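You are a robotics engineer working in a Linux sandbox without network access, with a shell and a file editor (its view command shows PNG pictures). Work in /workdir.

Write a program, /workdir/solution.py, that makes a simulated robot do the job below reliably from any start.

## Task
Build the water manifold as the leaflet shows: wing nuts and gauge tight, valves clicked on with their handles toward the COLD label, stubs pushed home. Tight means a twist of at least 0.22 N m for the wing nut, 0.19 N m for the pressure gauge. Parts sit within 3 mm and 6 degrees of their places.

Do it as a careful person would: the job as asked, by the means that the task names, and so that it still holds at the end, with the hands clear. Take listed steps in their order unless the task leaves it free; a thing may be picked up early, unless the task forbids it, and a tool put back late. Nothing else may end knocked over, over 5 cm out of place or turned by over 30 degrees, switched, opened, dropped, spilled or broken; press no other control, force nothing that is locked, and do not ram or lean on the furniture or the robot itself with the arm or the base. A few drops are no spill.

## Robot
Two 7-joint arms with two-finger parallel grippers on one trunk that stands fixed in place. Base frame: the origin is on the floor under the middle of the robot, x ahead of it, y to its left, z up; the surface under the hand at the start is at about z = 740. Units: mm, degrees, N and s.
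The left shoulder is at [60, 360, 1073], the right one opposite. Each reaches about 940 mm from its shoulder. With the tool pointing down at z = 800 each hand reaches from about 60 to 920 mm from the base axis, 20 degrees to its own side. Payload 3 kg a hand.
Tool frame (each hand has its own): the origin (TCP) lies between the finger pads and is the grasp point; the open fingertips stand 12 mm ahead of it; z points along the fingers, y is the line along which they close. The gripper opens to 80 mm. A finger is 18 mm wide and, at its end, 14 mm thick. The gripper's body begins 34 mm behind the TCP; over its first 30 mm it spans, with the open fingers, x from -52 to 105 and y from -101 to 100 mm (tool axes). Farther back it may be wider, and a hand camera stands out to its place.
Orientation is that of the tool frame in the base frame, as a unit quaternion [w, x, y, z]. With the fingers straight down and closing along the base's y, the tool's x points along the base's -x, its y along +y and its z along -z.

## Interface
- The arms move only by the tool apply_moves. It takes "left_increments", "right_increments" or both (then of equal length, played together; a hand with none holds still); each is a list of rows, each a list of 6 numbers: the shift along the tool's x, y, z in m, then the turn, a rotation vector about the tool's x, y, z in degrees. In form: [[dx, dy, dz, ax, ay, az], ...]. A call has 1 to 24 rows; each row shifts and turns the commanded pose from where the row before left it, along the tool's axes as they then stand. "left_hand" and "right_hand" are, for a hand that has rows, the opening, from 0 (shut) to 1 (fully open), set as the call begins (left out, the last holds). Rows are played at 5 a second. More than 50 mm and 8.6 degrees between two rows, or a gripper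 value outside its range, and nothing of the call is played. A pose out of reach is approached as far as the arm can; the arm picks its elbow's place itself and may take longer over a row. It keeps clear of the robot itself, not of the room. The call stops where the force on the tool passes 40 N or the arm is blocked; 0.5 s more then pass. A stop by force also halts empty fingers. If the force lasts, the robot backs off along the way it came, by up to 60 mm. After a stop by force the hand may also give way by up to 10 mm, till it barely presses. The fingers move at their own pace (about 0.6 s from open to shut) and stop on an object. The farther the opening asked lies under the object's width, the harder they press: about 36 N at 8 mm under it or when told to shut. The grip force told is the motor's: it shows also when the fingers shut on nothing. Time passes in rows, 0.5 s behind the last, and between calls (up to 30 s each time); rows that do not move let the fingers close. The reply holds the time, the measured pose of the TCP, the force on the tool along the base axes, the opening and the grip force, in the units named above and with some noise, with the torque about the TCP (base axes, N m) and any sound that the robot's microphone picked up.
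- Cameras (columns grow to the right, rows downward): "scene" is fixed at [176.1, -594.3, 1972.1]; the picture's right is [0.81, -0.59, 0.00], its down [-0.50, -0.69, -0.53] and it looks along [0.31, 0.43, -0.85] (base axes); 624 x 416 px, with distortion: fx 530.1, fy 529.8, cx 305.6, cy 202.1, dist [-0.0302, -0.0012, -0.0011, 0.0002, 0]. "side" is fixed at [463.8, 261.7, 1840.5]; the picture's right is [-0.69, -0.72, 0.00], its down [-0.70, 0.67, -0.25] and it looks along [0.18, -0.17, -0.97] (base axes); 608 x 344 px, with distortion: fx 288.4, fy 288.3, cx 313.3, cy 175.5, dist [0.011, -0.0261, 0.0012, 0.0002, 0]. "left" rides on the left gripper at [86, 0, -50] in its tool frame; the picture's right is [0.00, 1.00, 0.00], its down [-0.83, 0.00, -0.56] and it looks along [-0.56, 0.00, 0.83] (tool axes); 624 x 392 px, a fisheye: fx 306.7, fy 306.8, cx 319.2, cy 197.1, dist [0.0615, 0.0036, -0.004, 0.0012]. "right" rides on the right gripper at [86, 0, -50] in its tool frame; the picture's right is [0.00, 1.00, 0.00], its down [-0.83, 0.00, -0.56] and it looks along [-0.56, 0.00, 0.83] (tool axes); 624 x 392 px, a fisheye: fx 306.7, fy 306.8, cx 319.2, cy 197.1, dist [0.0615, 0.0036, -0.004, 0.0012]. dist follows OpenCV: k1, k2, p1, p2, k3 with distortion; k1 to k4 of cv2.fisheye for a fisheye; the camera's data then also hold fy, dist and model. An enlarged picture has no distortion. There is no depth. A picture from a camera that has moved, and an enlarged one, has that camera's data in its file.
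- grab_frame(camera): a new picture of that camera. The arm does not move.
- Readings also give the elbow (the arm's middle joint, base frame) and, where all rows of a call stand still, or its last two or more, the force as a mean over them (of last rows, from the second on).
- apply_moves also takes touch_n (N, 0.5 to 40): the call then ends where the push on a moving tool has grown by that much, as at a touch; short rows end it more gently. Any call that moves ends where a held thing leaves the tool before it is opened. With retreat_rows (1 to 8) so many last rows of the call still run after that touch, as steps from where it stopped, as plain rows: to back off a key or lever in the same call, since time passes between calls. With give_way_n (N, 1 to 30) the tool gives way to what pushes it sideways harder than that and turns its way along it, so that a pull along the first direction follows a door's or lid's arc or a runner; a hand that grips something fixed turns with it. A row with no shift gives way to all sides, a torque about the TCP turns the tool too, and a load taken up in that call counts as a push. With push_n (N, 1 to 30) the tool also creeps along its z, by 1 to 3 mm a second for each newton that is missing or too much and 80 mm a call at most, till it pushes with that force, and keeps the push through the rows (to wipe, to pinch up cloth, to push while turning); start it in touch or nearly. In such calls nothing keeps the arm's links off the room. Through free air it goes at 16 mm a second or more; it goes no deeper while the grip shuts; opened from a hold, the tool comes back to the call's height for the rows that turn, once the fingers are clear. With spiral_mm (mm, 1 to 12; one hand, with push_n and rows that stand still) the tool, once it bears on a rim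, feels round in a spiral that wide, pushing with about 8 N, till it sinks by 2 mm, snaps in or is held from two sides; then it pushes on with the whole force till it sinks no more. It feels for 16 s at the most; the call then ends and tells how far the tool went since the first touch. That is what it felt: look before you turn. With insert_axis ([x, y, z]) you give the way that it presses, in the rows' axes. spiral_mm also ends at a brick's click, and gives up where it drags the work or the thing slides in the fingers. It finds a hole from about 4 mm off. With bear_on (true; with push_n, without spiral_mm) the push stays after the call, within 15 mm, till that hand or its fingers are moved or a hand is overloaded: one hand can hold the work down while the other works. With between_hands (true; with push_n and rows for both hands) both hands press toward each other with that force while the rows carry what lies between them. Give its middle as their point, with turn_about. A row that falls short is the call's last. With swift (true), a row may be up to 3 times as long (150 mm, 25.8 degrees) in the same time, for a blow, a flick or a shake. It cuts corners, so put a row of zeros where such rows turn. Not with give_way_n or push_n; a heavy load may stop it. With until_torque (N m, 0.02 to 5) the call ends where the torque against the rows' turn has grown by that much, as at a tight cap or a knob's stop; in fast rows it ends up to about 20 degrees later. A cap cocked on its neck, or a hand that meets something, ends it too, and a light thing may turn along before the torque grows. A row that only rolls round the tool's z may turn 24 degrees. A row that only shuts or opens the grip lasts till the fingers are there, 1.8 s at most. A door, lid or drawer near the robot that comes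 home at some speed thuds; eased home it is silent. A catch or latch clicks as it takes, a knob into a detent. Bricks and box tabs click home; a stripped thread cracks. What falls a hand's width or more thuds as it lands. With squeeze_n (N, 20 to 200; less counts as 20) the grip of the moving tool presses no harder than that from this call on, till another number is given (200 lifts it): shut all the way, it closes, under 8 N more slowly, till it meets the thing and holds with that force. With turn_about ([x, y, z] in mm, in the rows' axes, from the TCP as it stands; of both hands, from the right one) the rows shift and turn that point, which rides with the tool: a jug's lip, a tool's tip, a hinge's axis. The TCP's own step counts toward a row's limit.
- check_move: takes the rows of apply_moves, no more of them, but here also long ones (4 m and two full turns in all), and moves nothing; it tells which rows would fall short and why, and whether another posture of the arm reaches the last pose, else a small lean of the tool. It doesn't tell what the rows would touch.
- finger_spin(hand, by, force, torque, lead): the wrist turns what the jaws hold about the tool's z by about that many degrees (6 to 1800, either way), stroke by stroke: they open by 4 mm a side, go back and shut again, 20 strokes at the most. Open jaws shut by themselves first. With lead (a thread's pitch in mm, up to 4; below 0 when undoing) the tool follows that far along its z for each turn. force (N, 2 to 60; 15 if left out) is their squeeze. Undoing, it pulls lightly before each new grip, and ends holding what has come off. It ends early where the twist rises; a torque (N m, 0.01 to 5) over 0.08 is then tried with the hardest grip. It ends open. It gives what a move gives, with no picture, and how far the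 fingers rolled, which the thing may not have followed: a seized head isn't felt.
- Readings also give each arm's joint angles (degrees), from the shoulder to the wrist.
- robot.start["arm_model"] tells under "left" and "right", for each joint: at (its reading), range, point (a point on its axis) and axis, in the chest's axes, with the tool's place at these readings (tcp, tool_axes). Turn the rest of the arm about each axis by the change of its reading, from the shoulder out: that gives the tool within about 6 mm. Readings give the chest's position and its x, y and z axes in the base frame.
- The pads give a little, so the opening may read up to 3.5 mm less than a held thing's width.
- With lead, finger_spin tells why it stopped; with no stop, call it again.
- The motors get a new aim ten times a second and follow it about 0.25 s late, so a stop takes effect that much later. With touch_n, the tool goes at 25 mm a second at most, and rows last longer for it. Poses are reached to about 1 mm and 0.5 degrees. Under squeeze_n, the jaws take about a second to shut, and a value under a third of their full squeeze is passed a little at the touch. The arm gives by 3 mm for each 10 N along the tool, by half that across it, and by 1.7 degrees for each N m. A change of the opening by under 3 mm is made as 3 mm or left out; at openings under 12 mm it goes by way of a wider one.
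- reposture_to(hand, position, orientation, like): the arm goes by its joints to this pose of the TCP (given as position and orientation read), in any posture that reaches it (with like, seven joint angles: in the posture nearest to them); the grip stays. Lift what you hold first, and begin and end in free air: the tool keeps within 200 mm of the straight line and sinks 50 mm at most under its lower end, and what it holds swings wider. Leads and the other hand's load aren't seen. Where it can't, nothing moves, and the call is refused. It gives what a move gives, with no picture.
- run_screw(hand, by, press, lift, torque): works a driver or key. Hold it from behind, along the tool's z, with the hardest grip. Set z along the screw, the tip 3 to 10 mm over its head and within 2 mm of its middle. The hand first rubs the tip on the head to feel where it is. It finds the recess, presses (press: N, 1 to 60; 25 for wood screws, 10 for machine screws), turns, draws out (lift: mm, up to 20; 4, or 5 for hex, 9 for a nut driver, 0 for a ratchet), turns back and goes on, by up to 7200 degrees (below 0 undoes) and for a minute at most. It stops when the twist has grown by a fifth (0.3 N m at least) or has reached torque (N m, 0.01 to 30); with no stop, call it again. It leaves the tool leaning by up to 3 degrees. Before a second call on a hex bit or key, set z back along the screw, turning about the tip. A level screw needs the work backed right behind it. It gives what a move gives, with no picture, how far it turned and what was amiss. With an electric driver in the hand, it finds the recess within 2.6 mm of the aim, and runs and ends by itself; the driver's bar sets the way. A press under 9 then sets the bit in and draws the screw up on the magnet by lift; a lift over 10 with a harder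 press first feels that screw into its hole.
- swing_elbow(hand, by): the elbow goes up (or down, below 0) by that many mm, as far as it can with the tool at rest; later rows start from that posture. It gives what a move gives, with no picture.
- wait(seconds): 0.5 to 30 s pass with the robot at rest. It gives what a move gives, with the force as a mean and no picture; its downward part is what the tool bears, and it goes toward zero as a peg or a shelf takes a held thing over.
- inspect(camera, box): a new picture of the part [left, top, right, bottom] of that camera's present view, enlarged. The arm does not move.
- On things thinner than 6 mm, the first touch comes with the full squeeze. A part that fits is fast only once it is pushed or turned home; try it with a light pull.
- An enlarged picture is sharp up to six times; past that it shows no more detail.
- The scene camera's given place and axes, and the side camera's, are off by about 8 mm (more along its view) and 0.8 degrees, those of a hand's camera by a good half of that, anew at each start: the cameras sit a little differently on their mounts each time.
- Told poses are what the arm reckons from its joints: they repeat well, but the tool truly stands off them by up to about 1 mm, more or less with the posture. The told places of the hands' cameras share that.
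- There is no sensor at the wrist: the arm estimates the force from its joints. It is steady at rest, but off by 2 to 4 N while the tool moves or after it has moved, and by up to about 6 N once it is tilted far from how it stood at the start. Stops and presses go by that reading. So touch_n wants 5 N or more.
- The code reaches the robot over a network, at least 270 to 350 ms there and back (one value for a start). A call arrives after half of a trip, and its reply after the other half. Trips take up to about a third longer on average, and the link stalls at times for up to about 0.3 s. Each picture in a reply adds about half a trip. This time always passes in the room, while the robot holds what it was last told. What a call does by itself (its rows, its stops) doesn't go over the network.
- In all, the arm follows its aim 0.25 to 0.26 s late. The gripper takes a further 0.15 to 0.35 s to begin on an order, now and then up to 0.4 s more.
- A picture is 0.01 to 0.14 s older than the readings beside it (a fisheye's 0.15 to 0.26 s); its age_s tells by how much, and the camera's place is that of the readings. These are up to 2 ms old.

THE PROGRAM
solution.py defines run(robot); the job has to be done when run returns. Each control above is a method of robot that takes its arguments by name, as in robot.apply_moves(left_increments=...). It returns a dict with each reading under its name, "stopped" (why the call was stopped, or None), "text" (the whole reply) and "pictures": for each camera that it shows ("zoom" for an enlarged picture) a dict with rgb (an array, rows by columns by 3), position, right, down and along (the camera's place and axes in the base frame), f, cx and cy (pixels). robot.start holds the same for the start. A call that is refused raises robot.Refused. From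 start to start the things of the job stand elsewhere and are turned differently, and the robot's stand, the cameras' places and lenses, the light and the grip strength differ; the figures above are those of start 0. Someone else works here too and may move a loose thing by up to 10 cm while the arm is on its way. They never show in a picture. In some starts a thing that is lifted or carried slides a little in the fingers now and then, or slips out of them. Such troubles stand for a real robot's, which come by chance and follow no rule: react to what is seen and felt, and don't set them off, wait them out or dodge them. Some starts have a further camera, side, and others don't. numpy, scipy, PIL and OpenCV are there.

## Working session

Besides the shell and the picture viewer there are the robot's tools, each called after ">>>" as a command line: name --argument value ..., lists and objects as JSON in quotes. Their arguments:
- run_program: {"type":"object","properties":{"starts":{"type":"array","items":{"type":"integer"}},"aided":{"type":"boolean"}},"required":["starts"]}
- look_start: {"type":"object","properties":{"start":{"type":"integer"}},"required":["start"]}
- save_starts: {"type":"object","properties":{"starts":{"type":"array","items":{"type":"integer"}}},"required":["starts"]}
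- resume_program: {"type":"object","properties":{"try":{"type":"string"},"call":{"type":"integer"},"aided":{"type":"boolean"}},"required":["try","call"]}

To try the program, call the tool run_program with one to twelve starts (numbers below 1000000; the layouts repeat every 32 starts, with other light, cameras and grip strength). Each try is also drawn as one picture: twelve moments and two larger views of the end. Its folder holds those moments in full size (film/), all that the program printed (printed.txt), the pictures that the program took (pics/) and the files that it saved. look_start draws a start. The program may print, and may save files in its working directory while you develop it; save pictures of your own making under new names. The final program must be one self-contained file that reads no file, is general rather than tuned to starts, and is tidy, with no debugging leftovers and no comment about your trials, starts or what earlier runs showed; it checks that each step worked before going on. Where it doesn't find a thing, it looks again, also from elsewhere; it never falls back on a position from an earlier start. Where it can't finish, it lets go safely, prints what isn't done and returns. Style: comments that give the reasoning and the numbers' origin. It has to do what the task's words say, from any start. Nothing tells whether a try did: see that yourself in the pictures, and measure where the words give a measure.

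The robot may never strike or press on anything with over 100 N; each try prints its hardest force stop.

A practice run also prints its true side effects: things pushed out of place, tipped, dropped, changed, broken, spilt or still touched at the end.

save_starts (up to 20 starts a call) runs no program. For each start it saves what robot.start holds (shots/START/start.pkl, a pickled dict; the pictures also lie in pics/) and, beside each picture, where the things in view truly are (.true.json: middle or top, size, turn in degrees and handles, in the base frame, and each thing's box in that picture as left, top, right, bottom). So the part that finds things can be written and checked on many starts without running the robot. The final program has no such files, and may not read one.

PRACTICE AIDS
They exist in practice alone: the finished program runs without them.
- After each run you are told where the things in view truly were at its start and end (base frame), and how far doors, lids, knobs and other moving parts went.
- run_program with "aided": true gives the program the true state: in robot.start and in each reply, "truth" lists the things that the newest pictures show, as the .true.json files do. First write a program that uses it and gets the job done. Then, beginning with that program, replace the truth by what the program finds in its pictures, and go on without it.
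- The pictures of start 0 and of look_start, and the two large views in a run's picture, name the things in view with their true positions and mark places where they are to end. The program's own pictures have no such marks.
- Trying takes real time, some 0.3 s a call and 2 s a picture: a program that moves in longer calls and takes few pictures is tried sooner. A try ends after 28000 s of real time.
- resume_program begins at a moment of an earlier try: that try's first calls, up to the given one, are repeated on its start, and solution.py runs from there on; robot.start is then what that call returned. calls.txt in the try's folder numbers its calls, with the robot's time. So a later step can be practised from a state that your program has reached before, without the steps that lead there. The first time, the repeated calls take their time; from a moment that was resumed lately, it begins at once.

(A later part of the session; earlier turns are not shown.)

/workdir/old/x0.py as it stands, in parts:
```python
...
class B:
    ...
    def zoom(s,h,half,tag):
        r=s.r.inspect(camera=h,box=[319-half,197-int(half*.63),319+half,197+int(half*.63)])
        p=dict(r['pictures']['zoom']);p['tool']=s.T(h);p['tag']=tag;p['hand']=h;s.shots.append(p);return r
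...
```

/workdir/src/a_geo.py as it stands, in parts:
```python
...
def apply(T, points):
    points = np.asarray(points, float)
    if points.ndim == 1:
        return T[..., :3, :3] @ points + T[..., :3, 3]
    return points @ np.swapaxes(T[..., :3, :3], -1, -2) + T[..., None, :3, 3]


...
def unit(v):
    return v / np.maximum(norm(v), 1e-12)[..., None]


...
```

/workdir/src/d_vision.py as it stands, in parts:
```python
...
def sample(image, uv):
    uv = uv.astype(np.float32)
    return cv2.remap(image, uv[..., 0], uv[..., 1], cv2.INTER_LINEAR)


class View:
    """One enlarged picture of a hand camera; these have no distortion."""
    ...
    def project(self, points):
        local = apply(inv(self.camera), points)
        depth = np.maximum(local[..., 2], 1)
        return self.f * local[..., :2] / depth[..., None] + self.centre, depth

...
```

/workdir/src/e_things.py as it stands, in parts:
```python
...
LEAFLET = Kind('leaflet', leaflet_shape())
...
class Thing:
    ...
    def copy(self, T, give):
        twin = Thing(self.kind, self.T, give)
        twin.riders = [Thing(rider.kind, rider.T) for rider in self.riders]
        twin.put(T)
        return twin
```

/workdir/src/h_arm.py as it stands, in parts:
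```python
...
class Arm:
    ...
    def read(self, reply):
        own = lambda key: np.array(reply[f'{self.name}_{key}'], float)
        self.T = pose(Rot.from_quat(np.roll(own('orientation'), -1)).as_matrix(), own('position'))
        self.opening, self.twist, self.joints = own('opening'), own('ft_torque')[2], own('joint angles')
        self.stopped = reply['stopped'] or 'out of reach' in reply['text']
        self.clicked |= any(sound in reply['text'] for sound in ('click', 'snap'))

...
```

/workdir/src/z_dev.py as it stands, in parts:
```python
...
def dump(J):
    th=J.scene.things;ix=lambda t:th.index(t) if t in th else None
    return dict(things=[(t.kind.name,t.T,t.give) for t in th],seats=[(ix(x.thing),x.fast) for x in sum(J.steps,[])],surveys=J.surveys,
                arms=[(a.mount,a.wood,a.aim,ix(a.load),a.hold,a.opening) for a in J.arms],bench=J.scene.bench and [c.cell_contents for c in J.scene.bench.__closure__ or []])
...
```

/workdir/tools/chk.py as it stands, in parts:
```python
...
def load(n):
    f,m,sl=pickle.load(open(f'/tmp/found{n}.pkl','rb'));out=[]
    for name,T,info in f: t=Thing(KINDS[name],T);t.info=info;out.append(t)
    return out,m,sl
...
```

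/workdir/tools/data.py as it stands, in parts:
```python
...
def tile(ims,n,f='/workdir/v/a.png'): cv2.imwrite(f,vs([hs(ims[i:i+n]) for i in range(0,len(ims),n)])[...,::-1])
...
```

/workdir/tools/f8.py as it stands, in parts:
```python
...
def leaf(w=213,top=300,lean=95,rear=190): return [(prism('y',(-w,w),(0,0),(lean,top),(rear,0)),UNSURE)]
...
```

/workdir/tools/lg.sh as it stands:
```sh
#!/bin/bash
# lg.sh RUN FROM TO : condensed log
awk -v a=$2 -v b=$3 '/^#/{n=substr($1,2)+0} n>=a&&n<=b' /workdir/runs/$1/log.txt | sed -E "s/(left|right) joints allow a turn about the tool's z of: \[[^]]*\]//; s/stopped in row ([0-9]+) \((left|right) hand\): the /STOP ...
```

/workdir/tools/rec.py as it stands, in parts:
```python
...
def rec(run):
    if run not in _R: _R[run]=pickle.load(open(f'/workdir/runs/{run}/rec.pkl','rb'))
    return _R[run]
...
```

View /workdir/v/a.png

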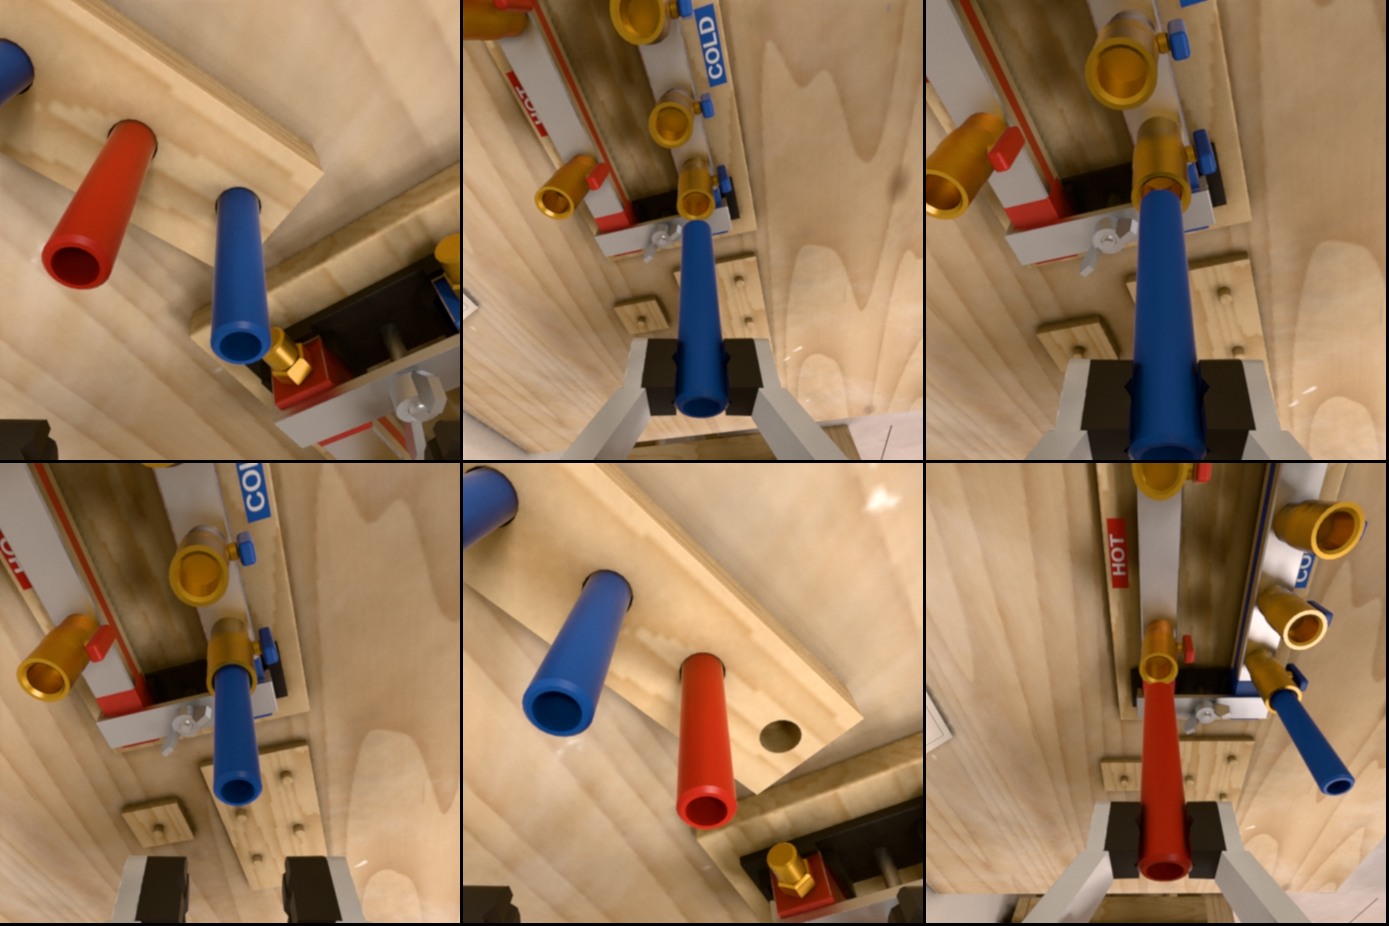

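```bash
cd /workdir; ls start0 start0/pics pics | head -40; python3 -c "
import json,glob
d=json.load(open(glob.glob('shots/0/pics/*scene*.true.json')[0]))
print(type(d), list(d)[:5] if isinstance(d,dict) else '')
for t in (d if isinstance(d,list) else d['things']): print({k:v for k,v in t.items() if k!='box'})
" | cut -c1-260; tail -30 runs/031_start74/printed.txt; ls runs/002_start1 runs/004_start2 runs/005_start2 runs/006_start2 runs/00[2456]*/pics | head -80
```

```text
pics:

start0:
pics

start0/pics:
000_left.json
000_left.png
000_right.json
000_right.png
000_scene.json
000_scene.png
000_side.json
000_side.png
<class 'dict'> ['time_s', 'things']
{'name': 'manifold backboard', 'centre': [674.0, 66.0, 775.0], 'size': [340.0, 170.0, 71.0], 'yaw': -88.0, 'tilt': 0, 'foot_top_z': [740.0, 811.0]}
{'name': 'cold manifold', 'centre': [543.0, 60.0, 761.0], 'size': [304.0, 28.0, 42.0], 'yaw': -89.0, 'tilt': 0, 'foot_top_z': [740.0, 782.0]}
{'name': 'pipe stub', 'centre': [791.0, -182.0, 793.0], 'size': [16.0, 16.0, 90.0], 'yaw': -60.0, 'tilt': 0, 'foot_top_z': [748.0, 838.0]}
{'name': 'pipe stub', 'centre': [837.0, -261.0, 793.0], 'size': [16.0, 16.0, 90.0], 'yaw': -60.0, 'tilt': 0, 'foot_top_z': [748.0, 838.0]}
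{'name': 'pipe stub', 'centre': [860.0, -301.0, 793.0], 'size': [16.0, 16.0, 90.0], 'yaw': -60.0, 'tilt': 0, 'foot_top_z': [748.0, 838.0]}
{'name': 'hot manifold', 'centre': [826.0, 18.0, 761.0], 'size': [304.0, 28.0, 42.0], 'yaw': -90.0, 'tilt': 0, 'foot_top_z': [740.0, 782.0]}
{'name': 'pipe stub', 'centre': [814.0, -222.0, 793.0], 'size': [16.0, 16.0, 90.0], 'yaw': -60.0, 'tilt': 0, 'foot_top_z': [748.0, 838.0]}
{'name': 'pipe stub', 'centre': [883.0, -341.0, 793.0], 'size': [16.0, 16.0, 90.0], 'yaw': -60.0, 'tilt': 0, 'foot_top_z': [748.0, 838.0]}
{'name': 'clamp strap', 'centre': [710.0, -346.0, 748.0], 'size': [24.0, 122.0, 16.0], 'yaw': -15.0, 'tilt': 0, 'foot_top_z': [740.0, 756.0]}
{'name': 'clamp strap', 'centre': [621.0, -190.0, 748.0], 'size': [24.0, 122.0, 16.0], 'yaw': 159.0, 'tilt': 0, 'foot_top_z': [740.0, 756.0]}
{'name': 'shutoff valve', 'centre': [516.0, 479.0, 756.0], 'size': [25.0, 37.0, 56.0], 'yaw': 155.0, 'tilt': 106, 'foot_top_z': [729.0, 783.0]}
{'name': 'shutoff valve', 'centre': [595.0, 335.0, 760.0], 'size': [25.0, 37.0, 56.0], 'yaw': -38.0, 'tilt': 92, 'foot_top_z': [742.0, 779.0]}
{'name': 'shutoff valve', 'centre': [587.0, 397.0, 761.0], 'size': [25.0, 37.0, 56.0], 'yaw': -108.0, 'tilt': 91, 'foot_top_z': [743.0, 778.0]}
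{'name': 'shutoff valve', 'centre': [819.0, 250.0, 751.0], 'size': [25.0, 37.0, 56.0], 'yaw': -90.0, 'tilt': 92, 'foot_top_z': [732.0, 769.0]}
{'name': 'shutoff valve', 'centre': [516.0, 390.0, 751.0], 'size': [25.0, 37.0, 56.0], 'yaw': 115.0, 'tilt': 92, 'foot_top_z': [732.0, 769.0]}
{'name': 'wing nut', 'centre': [516.0, -286.0, 749.0], 'size': [44.0, 17.0, 22.0], 'yaw': -37.0, 'tilt': 90, 'foot_top_z': [740.0, 757.0]}
solution.py:993: RuntimeWarning: invalid value encountered in sqrt
  return np.hypot(np.sqrt(dot(gap, gap) - along ** 2) - self.BESIDE, along - self.BEHIND)
end t 1525 calls 639 setbacks 0 done 17/17
runs/002_start1:
pics

runs/002_start1/pics:
000_left.json
000_left.png
000_right.json
000_right.png
000_scene.json
000_scene.png
000_side.json
000_side.png

runs/004_start2:
calls.txt
film
film.png
pics
printed.txt
solution.py

runs/004_start2/pics:
000_left.json
000_left.png
000_right.json
000_right.png
000_scene.json
000_scene.png
000_side.json
000_side.png
001_zoom.json
001_zoom.png
002_zoom.json
002_zoom.png
003_zoom.json
003_zoom.png
004_zoom.json
004_zoom.png
005_zoom.json
005_zoom.png
006_zoom.json
006_zoom.png
007_zoom.json
007_zoom.png
008_zoom.json
008_zoom.png
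009_zoom.json
009_zoom.png
010_zoom.json
010_zoom.png
011_zoom.json
011_zoom.png
013_zoom.json
013_zoom.png

runs/005_start2:
calls.txt
film
film.png
pics
printed.txt
shots.pkl
solution.py

runs/005_start2/pics:
000_left.json
000_left.png
000_right.json
000_right.png
000_scene.json
000_scene.png
000_side.json
000_side.png
003_zoom.json
003_zoom.png
006_zoom.json
006_zoom.png
008_zoom.json
008_zoom.png
011_zoom.json
```

```bash
cd /workdir; python3 -c "
import cv2,numpy as np,glob
fs=sorted(glob.glob('runs/004_start2/pics/*zoom.png')+glob.glob('runs/005_start2/pics/*zoom.png')+glob.glob('runs/006_start2/pics/*zoom.png'))
ims=[]
for f in fs:
    i=cv2.resize(cv2.imread(f),(170,170));cv2.putText(i,f[5:8]+'/'+f.split('/')[-1][:3],(2,14),0,.5,(0,0,255),1);ims.append(i)
while len(ims)%8: ims.append(ims[0]*0)
cv2.imwrite('v/a.png',np.vstack([np.hstack(ims[i:i+8]) for i in range(0,len(ims),8)]))"
```

```text
(no output)
```

View /workdir/v/a.png

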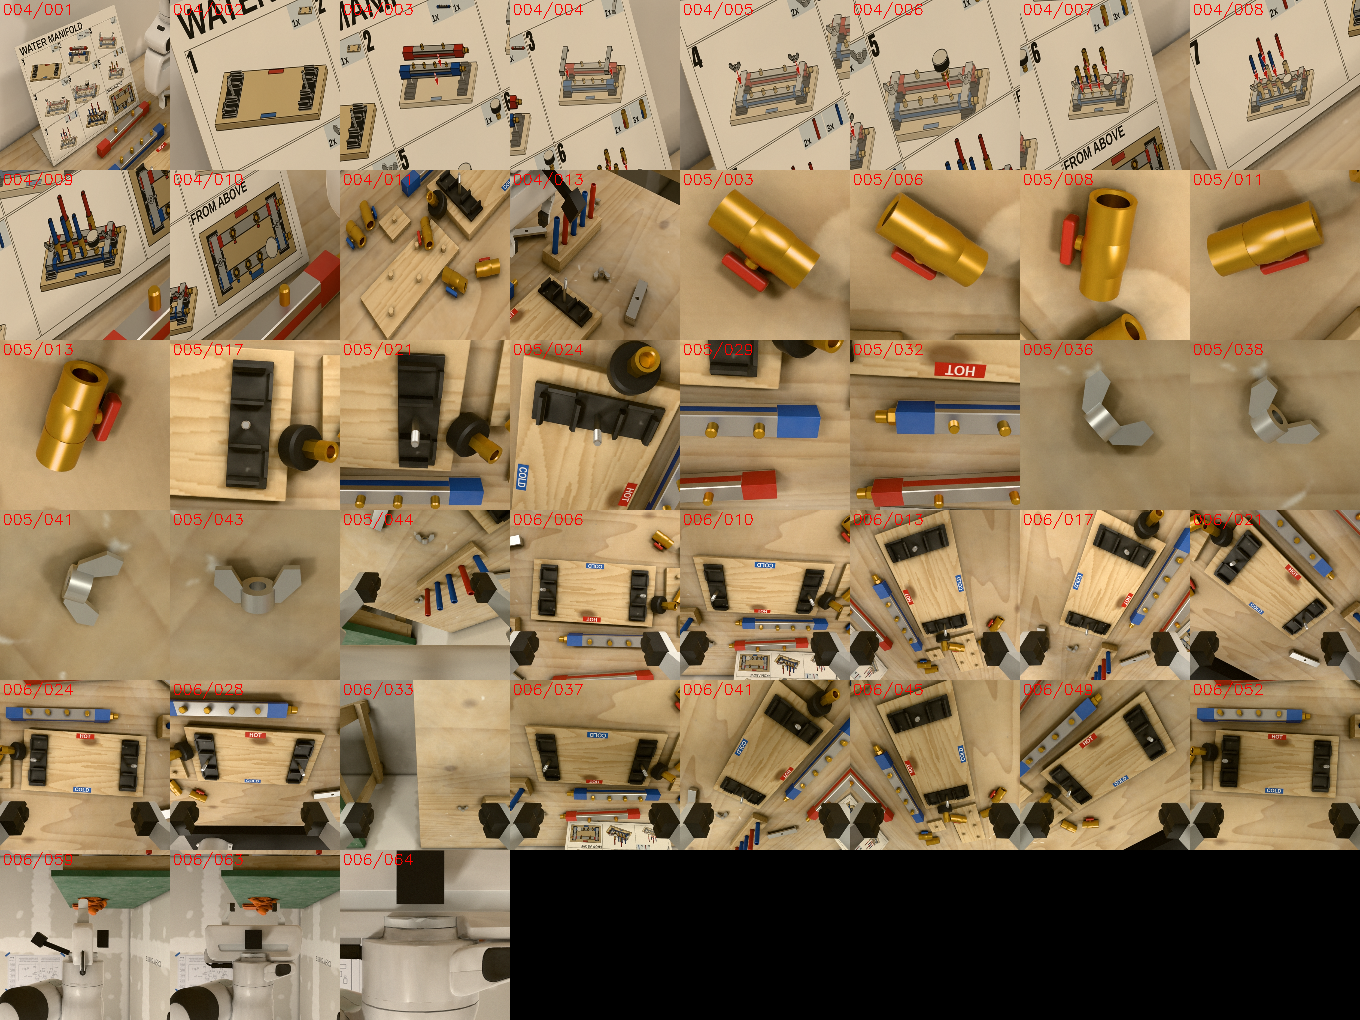

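```bash
cd /workdir; cat > /tmp/l1.py <<'E'
exec(open('/workdir/tools/rec.py').read())
th=load(2)[0];L=[t for t in th if t.kind is LEAFLET][0]
ims=[]
for n in('008','009'):
    p=json.load(open(f'/workdir/runs/004_start2/pics/{n}_zoom.json'));p['rgb']=cv2.imread(f'/workdir/runs/004_start2/pics/{n}_zoom.png')[...,::-1].copy()
    v=View(p,A('left'))
    o=apply(L.T,[-100,0,0]);up=unit(apply(L.T,[12,0,310])-o);rt=-L.T[:3,1];nrm=np.cross(rt,up)
    c=v.camera;ray=c[:3,2];m=c[:3,3]+ray*((o-c[:3,3])@nrm)/(ray@nrm)
    g=np.linspace(-60,60,700);P=m+g[None,:,None]*rt-g[:,None,None]*up
    ims.append(sample(v.rgb,v.project(P)[0]))
tile(ims,2);pickle.dump(ims,open('/tmp/leaf.pkl','wb'))
E
python3 /tmp/l1.py
```

```text
(no output)
```

View /workdir/v/a.png

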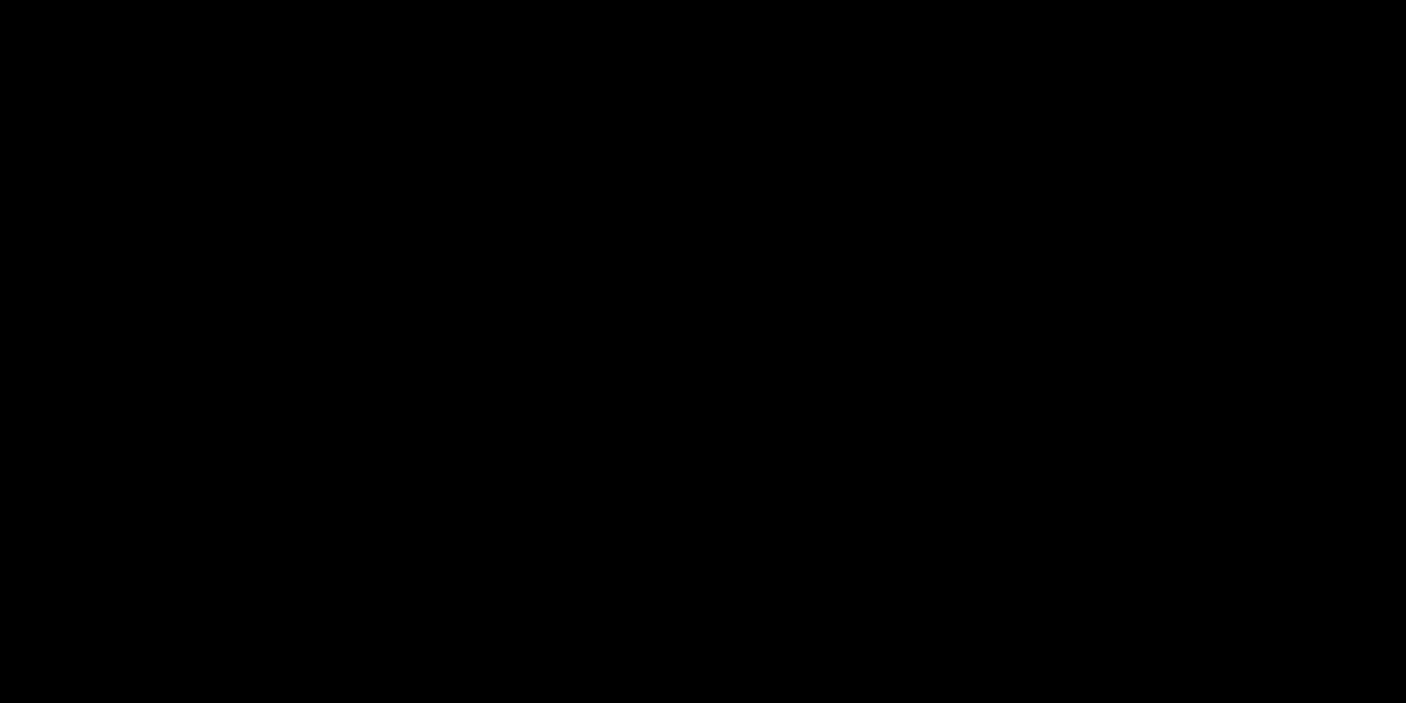

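```bash
cd /workdir; sed -i 's/ray=c\[:3,2\]/ray=c[:3,:3]@np.r_[(np.array(v.rgb.shape[1::-1])\/2-v.centre)\/v.f,1]/' /tmp/l1.py; python3 /tmp/l1.py; cat runs/004_start2/pics/009_zoom.json
```

```text
{"position": [138.3, 753.3, 1377.7], "right": [-0.7444, -0.6677, 0.0], "down": [-0.4082, 0.4551, -0.7913], "along": [0.5284, -0.5891, -0.6114], "f": 3754.0, "cx": 1143.5, "cy": 497.0, "age_s": 0.067}
```

View /workdir/v/a.png

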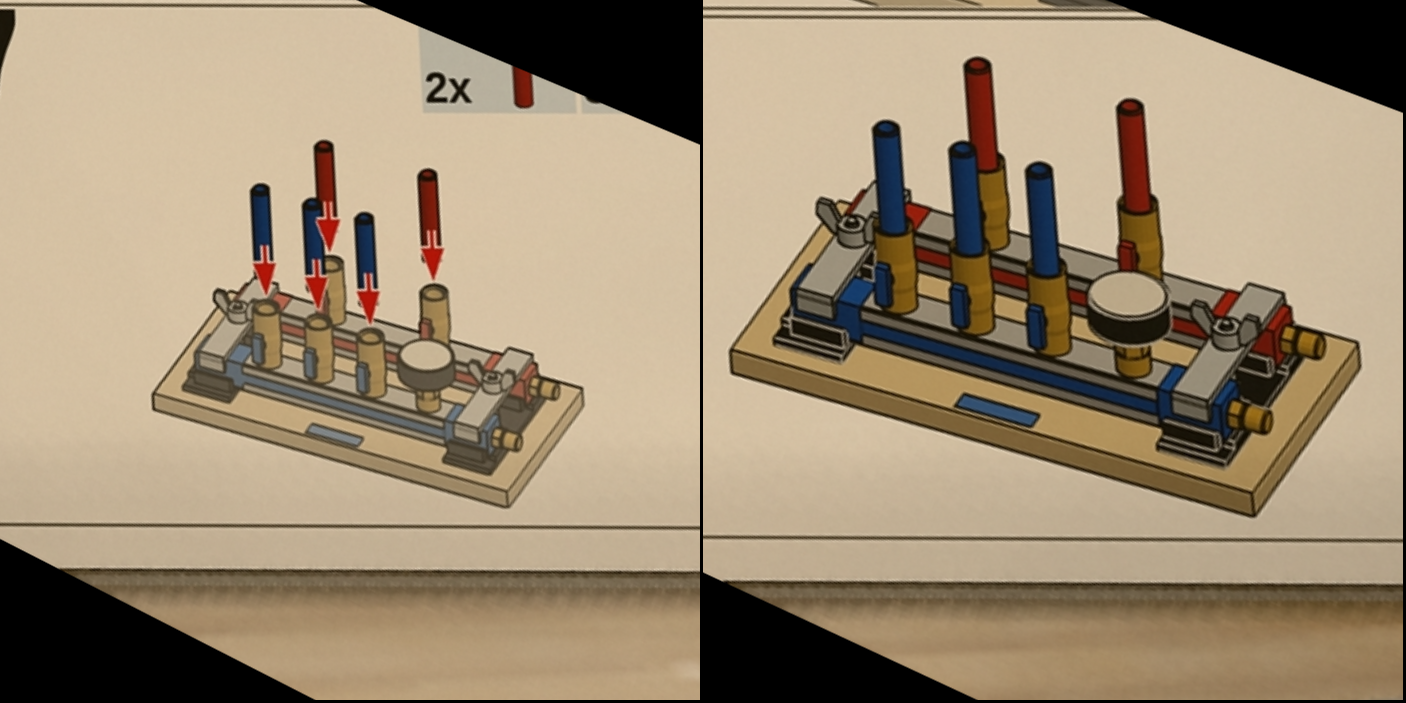

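```bash
cd /workdir; tools/lg.sh 031_start74 556 640 | grep -v "fit \|== see_loose" | cut -c1-170; cat /tmp/pull.py; grep -h "^#551" runs/031_start74/log.txt | cut -c 230-600
```

```text
#556 t 1339.6 r n3 d0 a0 p [560.3 74 935 ] F [ 0.5 -0.1 0 ] Mz -0.04 o 15.2 
#557 t 1343.7 r n15 d28 a0 touch_n: 8 p [560.1 74.6 911.1] F [-0.3 -1 2.3] Mz -0.05 o 15.2 STOP15 force
== push @557 t 1344 right 
#558 t 1345.8 r n6 d10 a0 touch_n: 13.0 p [560.1 74.7 911 ] F [-0.7 -0.8 1.3] Mz -0.03 o 15.2 STOP6 force
#559 t 1348.5 r n11 d21 a0 touch_n: 26 p [560.4 75.3 910.9] F [0.5 0.8 1.9] Mz -0.18 o 15.2 STOP9 force
#560 t 1349.8 r n1 d0 a0 hand: 0.32 p [560.2 73.9 909.8] F [ 0.3 -0.1 0.9] Mz -0.17 o 25.2 
#561 t 1351.7 r n5 d46 a0 p [559.9 73.6 956.2] F [ 0.1 -0.1 -0.1] Mz -0.01 o 25.2 
== pick @562 t 1352 right red stub at [ 632.1 -265.7 793 ] lean 0/0 to [641.1 48.2 828.4] hot stub 1 cost 1.2
#563 cpu 1.0 t 1356.3 r n11 d365 a14 hand: 1.0 p [ 632.1 -266.1 877 ] F [1.1 0.4 0.3] Mz 0.03 o 79.6 
#565 t 1361.2 r n6 d48 a2 touch_n: 8, hand: 0.32 p [ 631.6 -263.3 831.1] F [0.8 0 0.2] Mz 0.01 o 25.5 
#566 t 1362.4 r n1 d0 a0 hand: 0.0 p [ 631.5 -263.3 831 ] F [ 0.7 -0.1 0.2] Mz 0.01 o 15.3 
== insert @566 t 1362 right red stub at [ 631.1 -264.3 794 ] lean 0/0 to [641.1 48.2 828.4] hot stub 1 cost 0.6
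#567 t 1366.2 r n14 d424 a30 p [642.5 48.2 957.8] F [-0.5 -0.6 0.9] Mz 0.00 o 15.2 
#569 t 1369.5 r n3 d22 a0 touch_n: 8 p [641.5 48.8 936.8] F [ 0.7 -0.5 0.4] Mz 0.12 o 15.2 
#571 t 1375.0 r n16 d32 a0 touch_n: 8 p [643.2 50.1 911.3] F [ 0.9 -0.9 1.7] Mz 0.02 o 15.2 STOP16 force
== push @571 t 1375 right 
#572 t 1377.2 r n6 d10 a0 touch_n: 13.0 p [644 50.3 910.7] F [ 0.6 -0.8 0.8] Mz 0.02 o 15.2 STOP6 force
#573 t 1380.0 r n11 d21 a0 touch_n: 26 p [643.9 50.7 910.4] F [ 0 -1.2 3.1] Mz 0.06 o 15.3 STOP10 force
PULL TEST
#574 t 1381.4 r n3 d0 a0 p [643.6 50.6 910.4] F [ 0.9 -0.5 3.2] Mz 0.07 o 15.2 
#575 t 1384.8 r n13 d25 a0 touch_n: 36 p [643.7 49.9 934.4] F [ 0 0.1 -0.2] Mz -0.13 o 15.2 
#576 t 1386.2 r n3 d0 a0 p [643.7 49.9 934.2] F [-0.1 0.2 -0.1] Mz -0.13 o 15.2 
#577 t 1390.0 r n15 d28 a0 touch_n: 8 p [643.6 50.3 910.4] F [ 1.1 -0.1 6.4] Mz -0.04 o 15.2 
== push @577 t 1390 right 
#578 t 1392.1 r n6 d10 a0 touch_n: 13.0 p [643.7 50.7 910.5] F [ 0.8 -0.3 2.4] Mz 0.07 o 15.2 STOP6 force
#579 t 1394.9 r n11 d21 a0 touch_n: 26 p [643.7 51.6 910.3] F [ 0.7 -0.1 2.5] Mz 0.10 o 15.2 STOP10 force
#580 t 1396.3 r n1 d0 a0 hand: 0.32 p [642.9 50.2 909.5] F [ 0 -0.1 0.4] Mz 0.02 o 25.2 
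#581 t 1398.2 r n5 d46 a0 p [642.6 50.2 956 ] F [ 0.6 -0.3 0.4] Mz -0.02 o 25.2 
== pick @582 t 1398 right blue stub at [ 646.7 -309 793.4] lean 0/0 to [556.6 23 828.6] cold stub 2 cost 1.1
#583 cpu 1.1 t 1403.0 r n12 d377 a28 hand: 1.0 p [ 648.4 -308.7 877 ] F [ 1.1 0.5 -0.2] Mz -0.03 o 80.0 
#585 t 1408.0 r n6 d48 a6 touch_n: 8, hand: 0.32 p [ 646.5 -307.8 831.1] F [ 0.5 -0.4 1.3] Mz 0.02 o 25.7 
#586 t 1409.5 r n1 d0 a0 hand: 0.0 p [ 646.7 -307.8 831.4] F [ 0.4 -0.4 1.4] Mz 0.02 o 15.2 
== insert @586 t 1410 right blue stub at [ 645.9 -308 794 ] lean 0/0 to [556.6 23 828.6] cold stub 2 cost 0.7
#587 t 1413.3 r n15 d454 a37 p [556.7 23 957.2] F [ 0.1 -0.1 0.9] Mz 0.05 o 15.2 
#589 cpu 1.0 t 1416.8 r n3 d23 a0 touch_n: 8 p [558.3 24.2 937 ] F [-0.4 -0.1 0.1] Mz -0.18 o 15.2 
#591 t 1420.3 r n16 d30 a0 touch_n: 8 p [558.4 26 929.3] F [ 0.5 -1.1 1.5] Mz -0.08 o 15.2 STOP8 force
#592 t 1423.9 r n1 d0 a0 push_n: 12, spiral_mm: 4, insert_axis: [0.01, -0.0, 1.0] p [558.4 26 911.4] F [ 0.4 -0.2 1.3] Mz 0.00 o 15.2 the right tool went since the first 
== push @592 t 1424 right 
#593 t 1425.8 r n6 d10 a0 touch_n: 13.0 p [558.7 26.1 911.4] F [ 0.5 -0.4 1.5] Mz -0.05 o 15.2 STOP5 force
#594 t 1428.5 r n11 d21 a0 touch_n: 26 p [559.2 27 911.1] F [ 0.1 -0.3 2.9] Mz -0.04 o 15.3 STOP9 force
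#595 t 1429.8 r n1 d0 a0 hand: 0.32 p [558.2 26.5 910 ] F [ 0.4 -0.4 1.4] Mz -0.05 o 25.3 
#596 t 1431.7 r n5 d47 a0 p [558.3 26 957.4] F [ 0 -0.5 0.2] Mz -0.13 o 25.3 
== pick @597 t 1432 right blue stub at [ 661.5 -352.7 793.6] lean 0/0 to [557.1 -27 828.1] cold stub 3 cost 1.2
#598 cpu 1.2 t 1436.7 r n12 d409 a41 hand: 1.0 p [ 662 -352.4 876 ] F [-0.5 0.1 0.4] Mz -0.05 o 80.0 
#600 t 1441.2 r n6 d46 a6 touch_n: 8, hand: 0.32 p [ 661.6 -351.4 831.7] F [ 0.5 -0.2 0.5] Mz 0.00 o 25.2 
#601 t 1442.6 r n1 d0 a0 hand: 0.0 p [ 661.5 -351.4 831.8] F [ 0.5 -0.2 0.5] Mz -0.01 o 15.0 
== insert @601 t 1443 right blue stub at [ 660.4 -351.7 794 ] lean 0/0 to [557.1 -27 828.1] cold stub 3 cost 0.6
#602 t 1446.6 r n15 d452 a36 p [556.4 -26 958.3] F [0.3 0.3 1.1] Mz -0.14 o 15.0 
#604 cpu 1.1 t 1450.2 r n3 d22 a1 touch_n: 8 p [557.7 -25.2 937.3] F [ 1 -1.1 0.5] Mz 0.11 o 15.0 
#606 t 1455.5 r n16 d30 a0 touch_n: 8 p [558 -25.1 911.7] F [-0.7 -1.5 6.5] Mz 0.09 o 15.0 
== push @606 t 1456 right 
#607 t 1457.4 r n6 d10 a0 touch_n: 13.0 p [558.3 -24.8 911.7] F [ 0.1 -0.7 1.7] Mz 0.04 o 15.0 STOP6 force
#608 t 1460.0 r n11 d21 a0 touch_n: 26 p [558.5 -24.7 911.7] F [-0.1 -0.2 2.3] Mz 0.00 o 15.0 STOP9 force
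#609 t 1461.4 r n1 d0 a0 hand: 0.31 p [557.6 -25.3 910.7] F [ 0.3 -0.3 0.6] Mz -0.06 o 25.0 
#610 t 1463.2 r n5 d47 a0 p [557.3 -24.8 957.7] F [1.4 0.4 0 ] Mz -0.07 o 25.0 
== pick @611 t 1463 right red stub at [ 676.2 -395.8 793.4] lean 0/0 to [641.2 -51.1 828.4] hot stub 2 cost 1.2
#612 cpu 1.2 t 1468.2 r n12 d405 a41 hand: 1.0 p [ 676.7 -396.3 878.4] F [ 0.3 -0.9 0.2] Mz -0.04 o 79.8 
#614 t 1473.0 r n6 d49 a5 touch_n: 8, hand: 0.32 p [ 676.6 -394.5 830.7] F [ 1.3 -0.3 1.4] Mz 0.00 o 25.4 
#615 t 1474.6 r n1 d0 a0 hand: 0.0 p [ 676.5 -394.4 830.6] F [ 1.3 -0.3 1.3] Mz 0.00 o 15.2 
== insert @615 t 1475 right red stub at [ 675.3 -395 794.1] lean 0/0 to [641.2 -51.1 828.4] hot stub 2 cost 0.6
#616 t 1478.4 r n15 d430 a35 p [642.7 -50 955.8] F [ 0.9 -1.1 0.5] Mz -0.07 o 15.2 
#618 cpu 1.3 t 1482.1 r n3 d19 a1 touch_n: 8 p [642.9 -50.2 937 ] F [ 0.3 -0.4 0.5] Mz 0.03 o 15.2 
#620 t 1486.1 r n16 d32 a0 touch_n: 8 p [643.1 -48.5 928.1] F [ 0.4 -0.7 -0.3] Mz 0.14 o 15.2 STOP9 force
#621 t 1489.2 r n1 d0 a0 push_n: 12, spiral_mm: 4, insert_axis: [-0.0, 0.01, 1.0] p [643.8 -47.6 910.8] F [-0.5 -0.3 2.8] Mz -0.07 o 15.2 the right tool went since the fi
== push @621 t 1489 right 
#622 t 1491.1 r n6 d10 a0 touch_n: 13.0 p [644 -47.5 910.8] F [-0.9 0.3 2.2] Mz -0.02 o 15.2 STOP6 force
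#623 t 1493.9 r n11 d21 a0 touch_n: 26 p [644.6 -47.5 910.5] F [-0.9 0.2 3 ] Mz 0.03 o 15.3 STOP10 force
#624 t 1495.3 r n1 d0 a0 hand: 0.32 p [644.5 -47.4 909.4] F [-0.5 0.4 0.8] Mz 0.08 o 25.3 
#625 t 1497.2 r n5 d47 a0 p [643.6 -47.5 956.6] F [ 0.6 -1.2 0.1] Mz -0.21 o 25.3 
== press @626 t 1497 hot stub 2
#627 cpu 1.3 t 1501.1 r n7 d9 a32 hand: 1.0 p [641.8 -52.3 960.4] F [ 0.6 -1 0.5] Mz -0.10 o 79.8 
#629 cpu 1.2 t 1506.4 r n8 d33 a0 touch_n: 8, hand: 0.0 p [641.3 -51 930.7] F [0.2 0.3 3.3] Mz -0.07 o 0.0 
== push @629 t 1506 right 
#630 t 1508.5 r n7 d13 a0 touch_n: 16.0 p [642.1 -50.5 930.8] F [-0.3 0.2 0.9] Mz -0.07 o 0.0 STOP7 force
#631 t 1511.6 r n13 d26 a0 touch_n: 32 p [644.2 -49.2 930.8] F [-0.3 0.6 2.2] Mz -0.07 o 0.0 STOP11 force
#632 t 1513.2 r n4 d27 a0 p [644.4 -49.2 957.4] F [1 0 0.1] Mz -0.16 o 0.0 
#633 t 1514.8 r n1 d0 a0 hand: 1.0 p [644.4 -49.2 957.4] F [1.1 0 0.1] Mz -0.16 o 79.9 
== free_hand @634 t 1515 left
#635 cpu 1.1 t 1517.6 l n1 d0 a0 hand: 0.55 p [ 420.1 559.9 1050.1] F [-1.2 0.1 -0.5] Mz -0.02 o 44.4 
#636 t 1518.8 l n2 d0 a0 p [ 420.1 559.9 1050.2] F [-1.3 -0.1 -0.5] Mz -0.02 o 44.4 
#637 t 1520.1 l n2 d1 a0 p [ 419.6 560.9 1049.7] F [-0.9 -0.1 -0.2] Mz 0.03 o 44.4 
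== free_hand @637 t 1520 right
#638 t 1521.3 r n2 d1 a0 p [645 -49 958.2] F [ 0.9 -0.4 0.3] Mz -0.15 o 79.9 
#639 t 1525.3 r n16 d565 a73 p [ 420.7 -560 1049.4] F [0.3 0.6 0.6] Mz -0.10 o 79.9 
def experiment(J,R):
    push=J.push;n=[0]
    def tested(arm,most):
        push(arm,most)
        if arm.load and arm.load.kind in STUB.values() and n[0]<2:
            n[0]+=1;R.log('PULL TEST');T=arm.aim;arm.rest(3)
            arm.move(shift(z=25)@T,stride=2,touch_n=most+10);arm.rest(3)
            arm.descend(shift(z=-3)@T,25);push(arm,most)
    J.push=tested;J.run()
 z of: [180.0, -200.0] the right tool went since the first touch: [1.0, 0.6, -17.0] stopped in row 1 (right hand): it sank and bears again, or is held from two sides; the commanded pose is now the measured one
```

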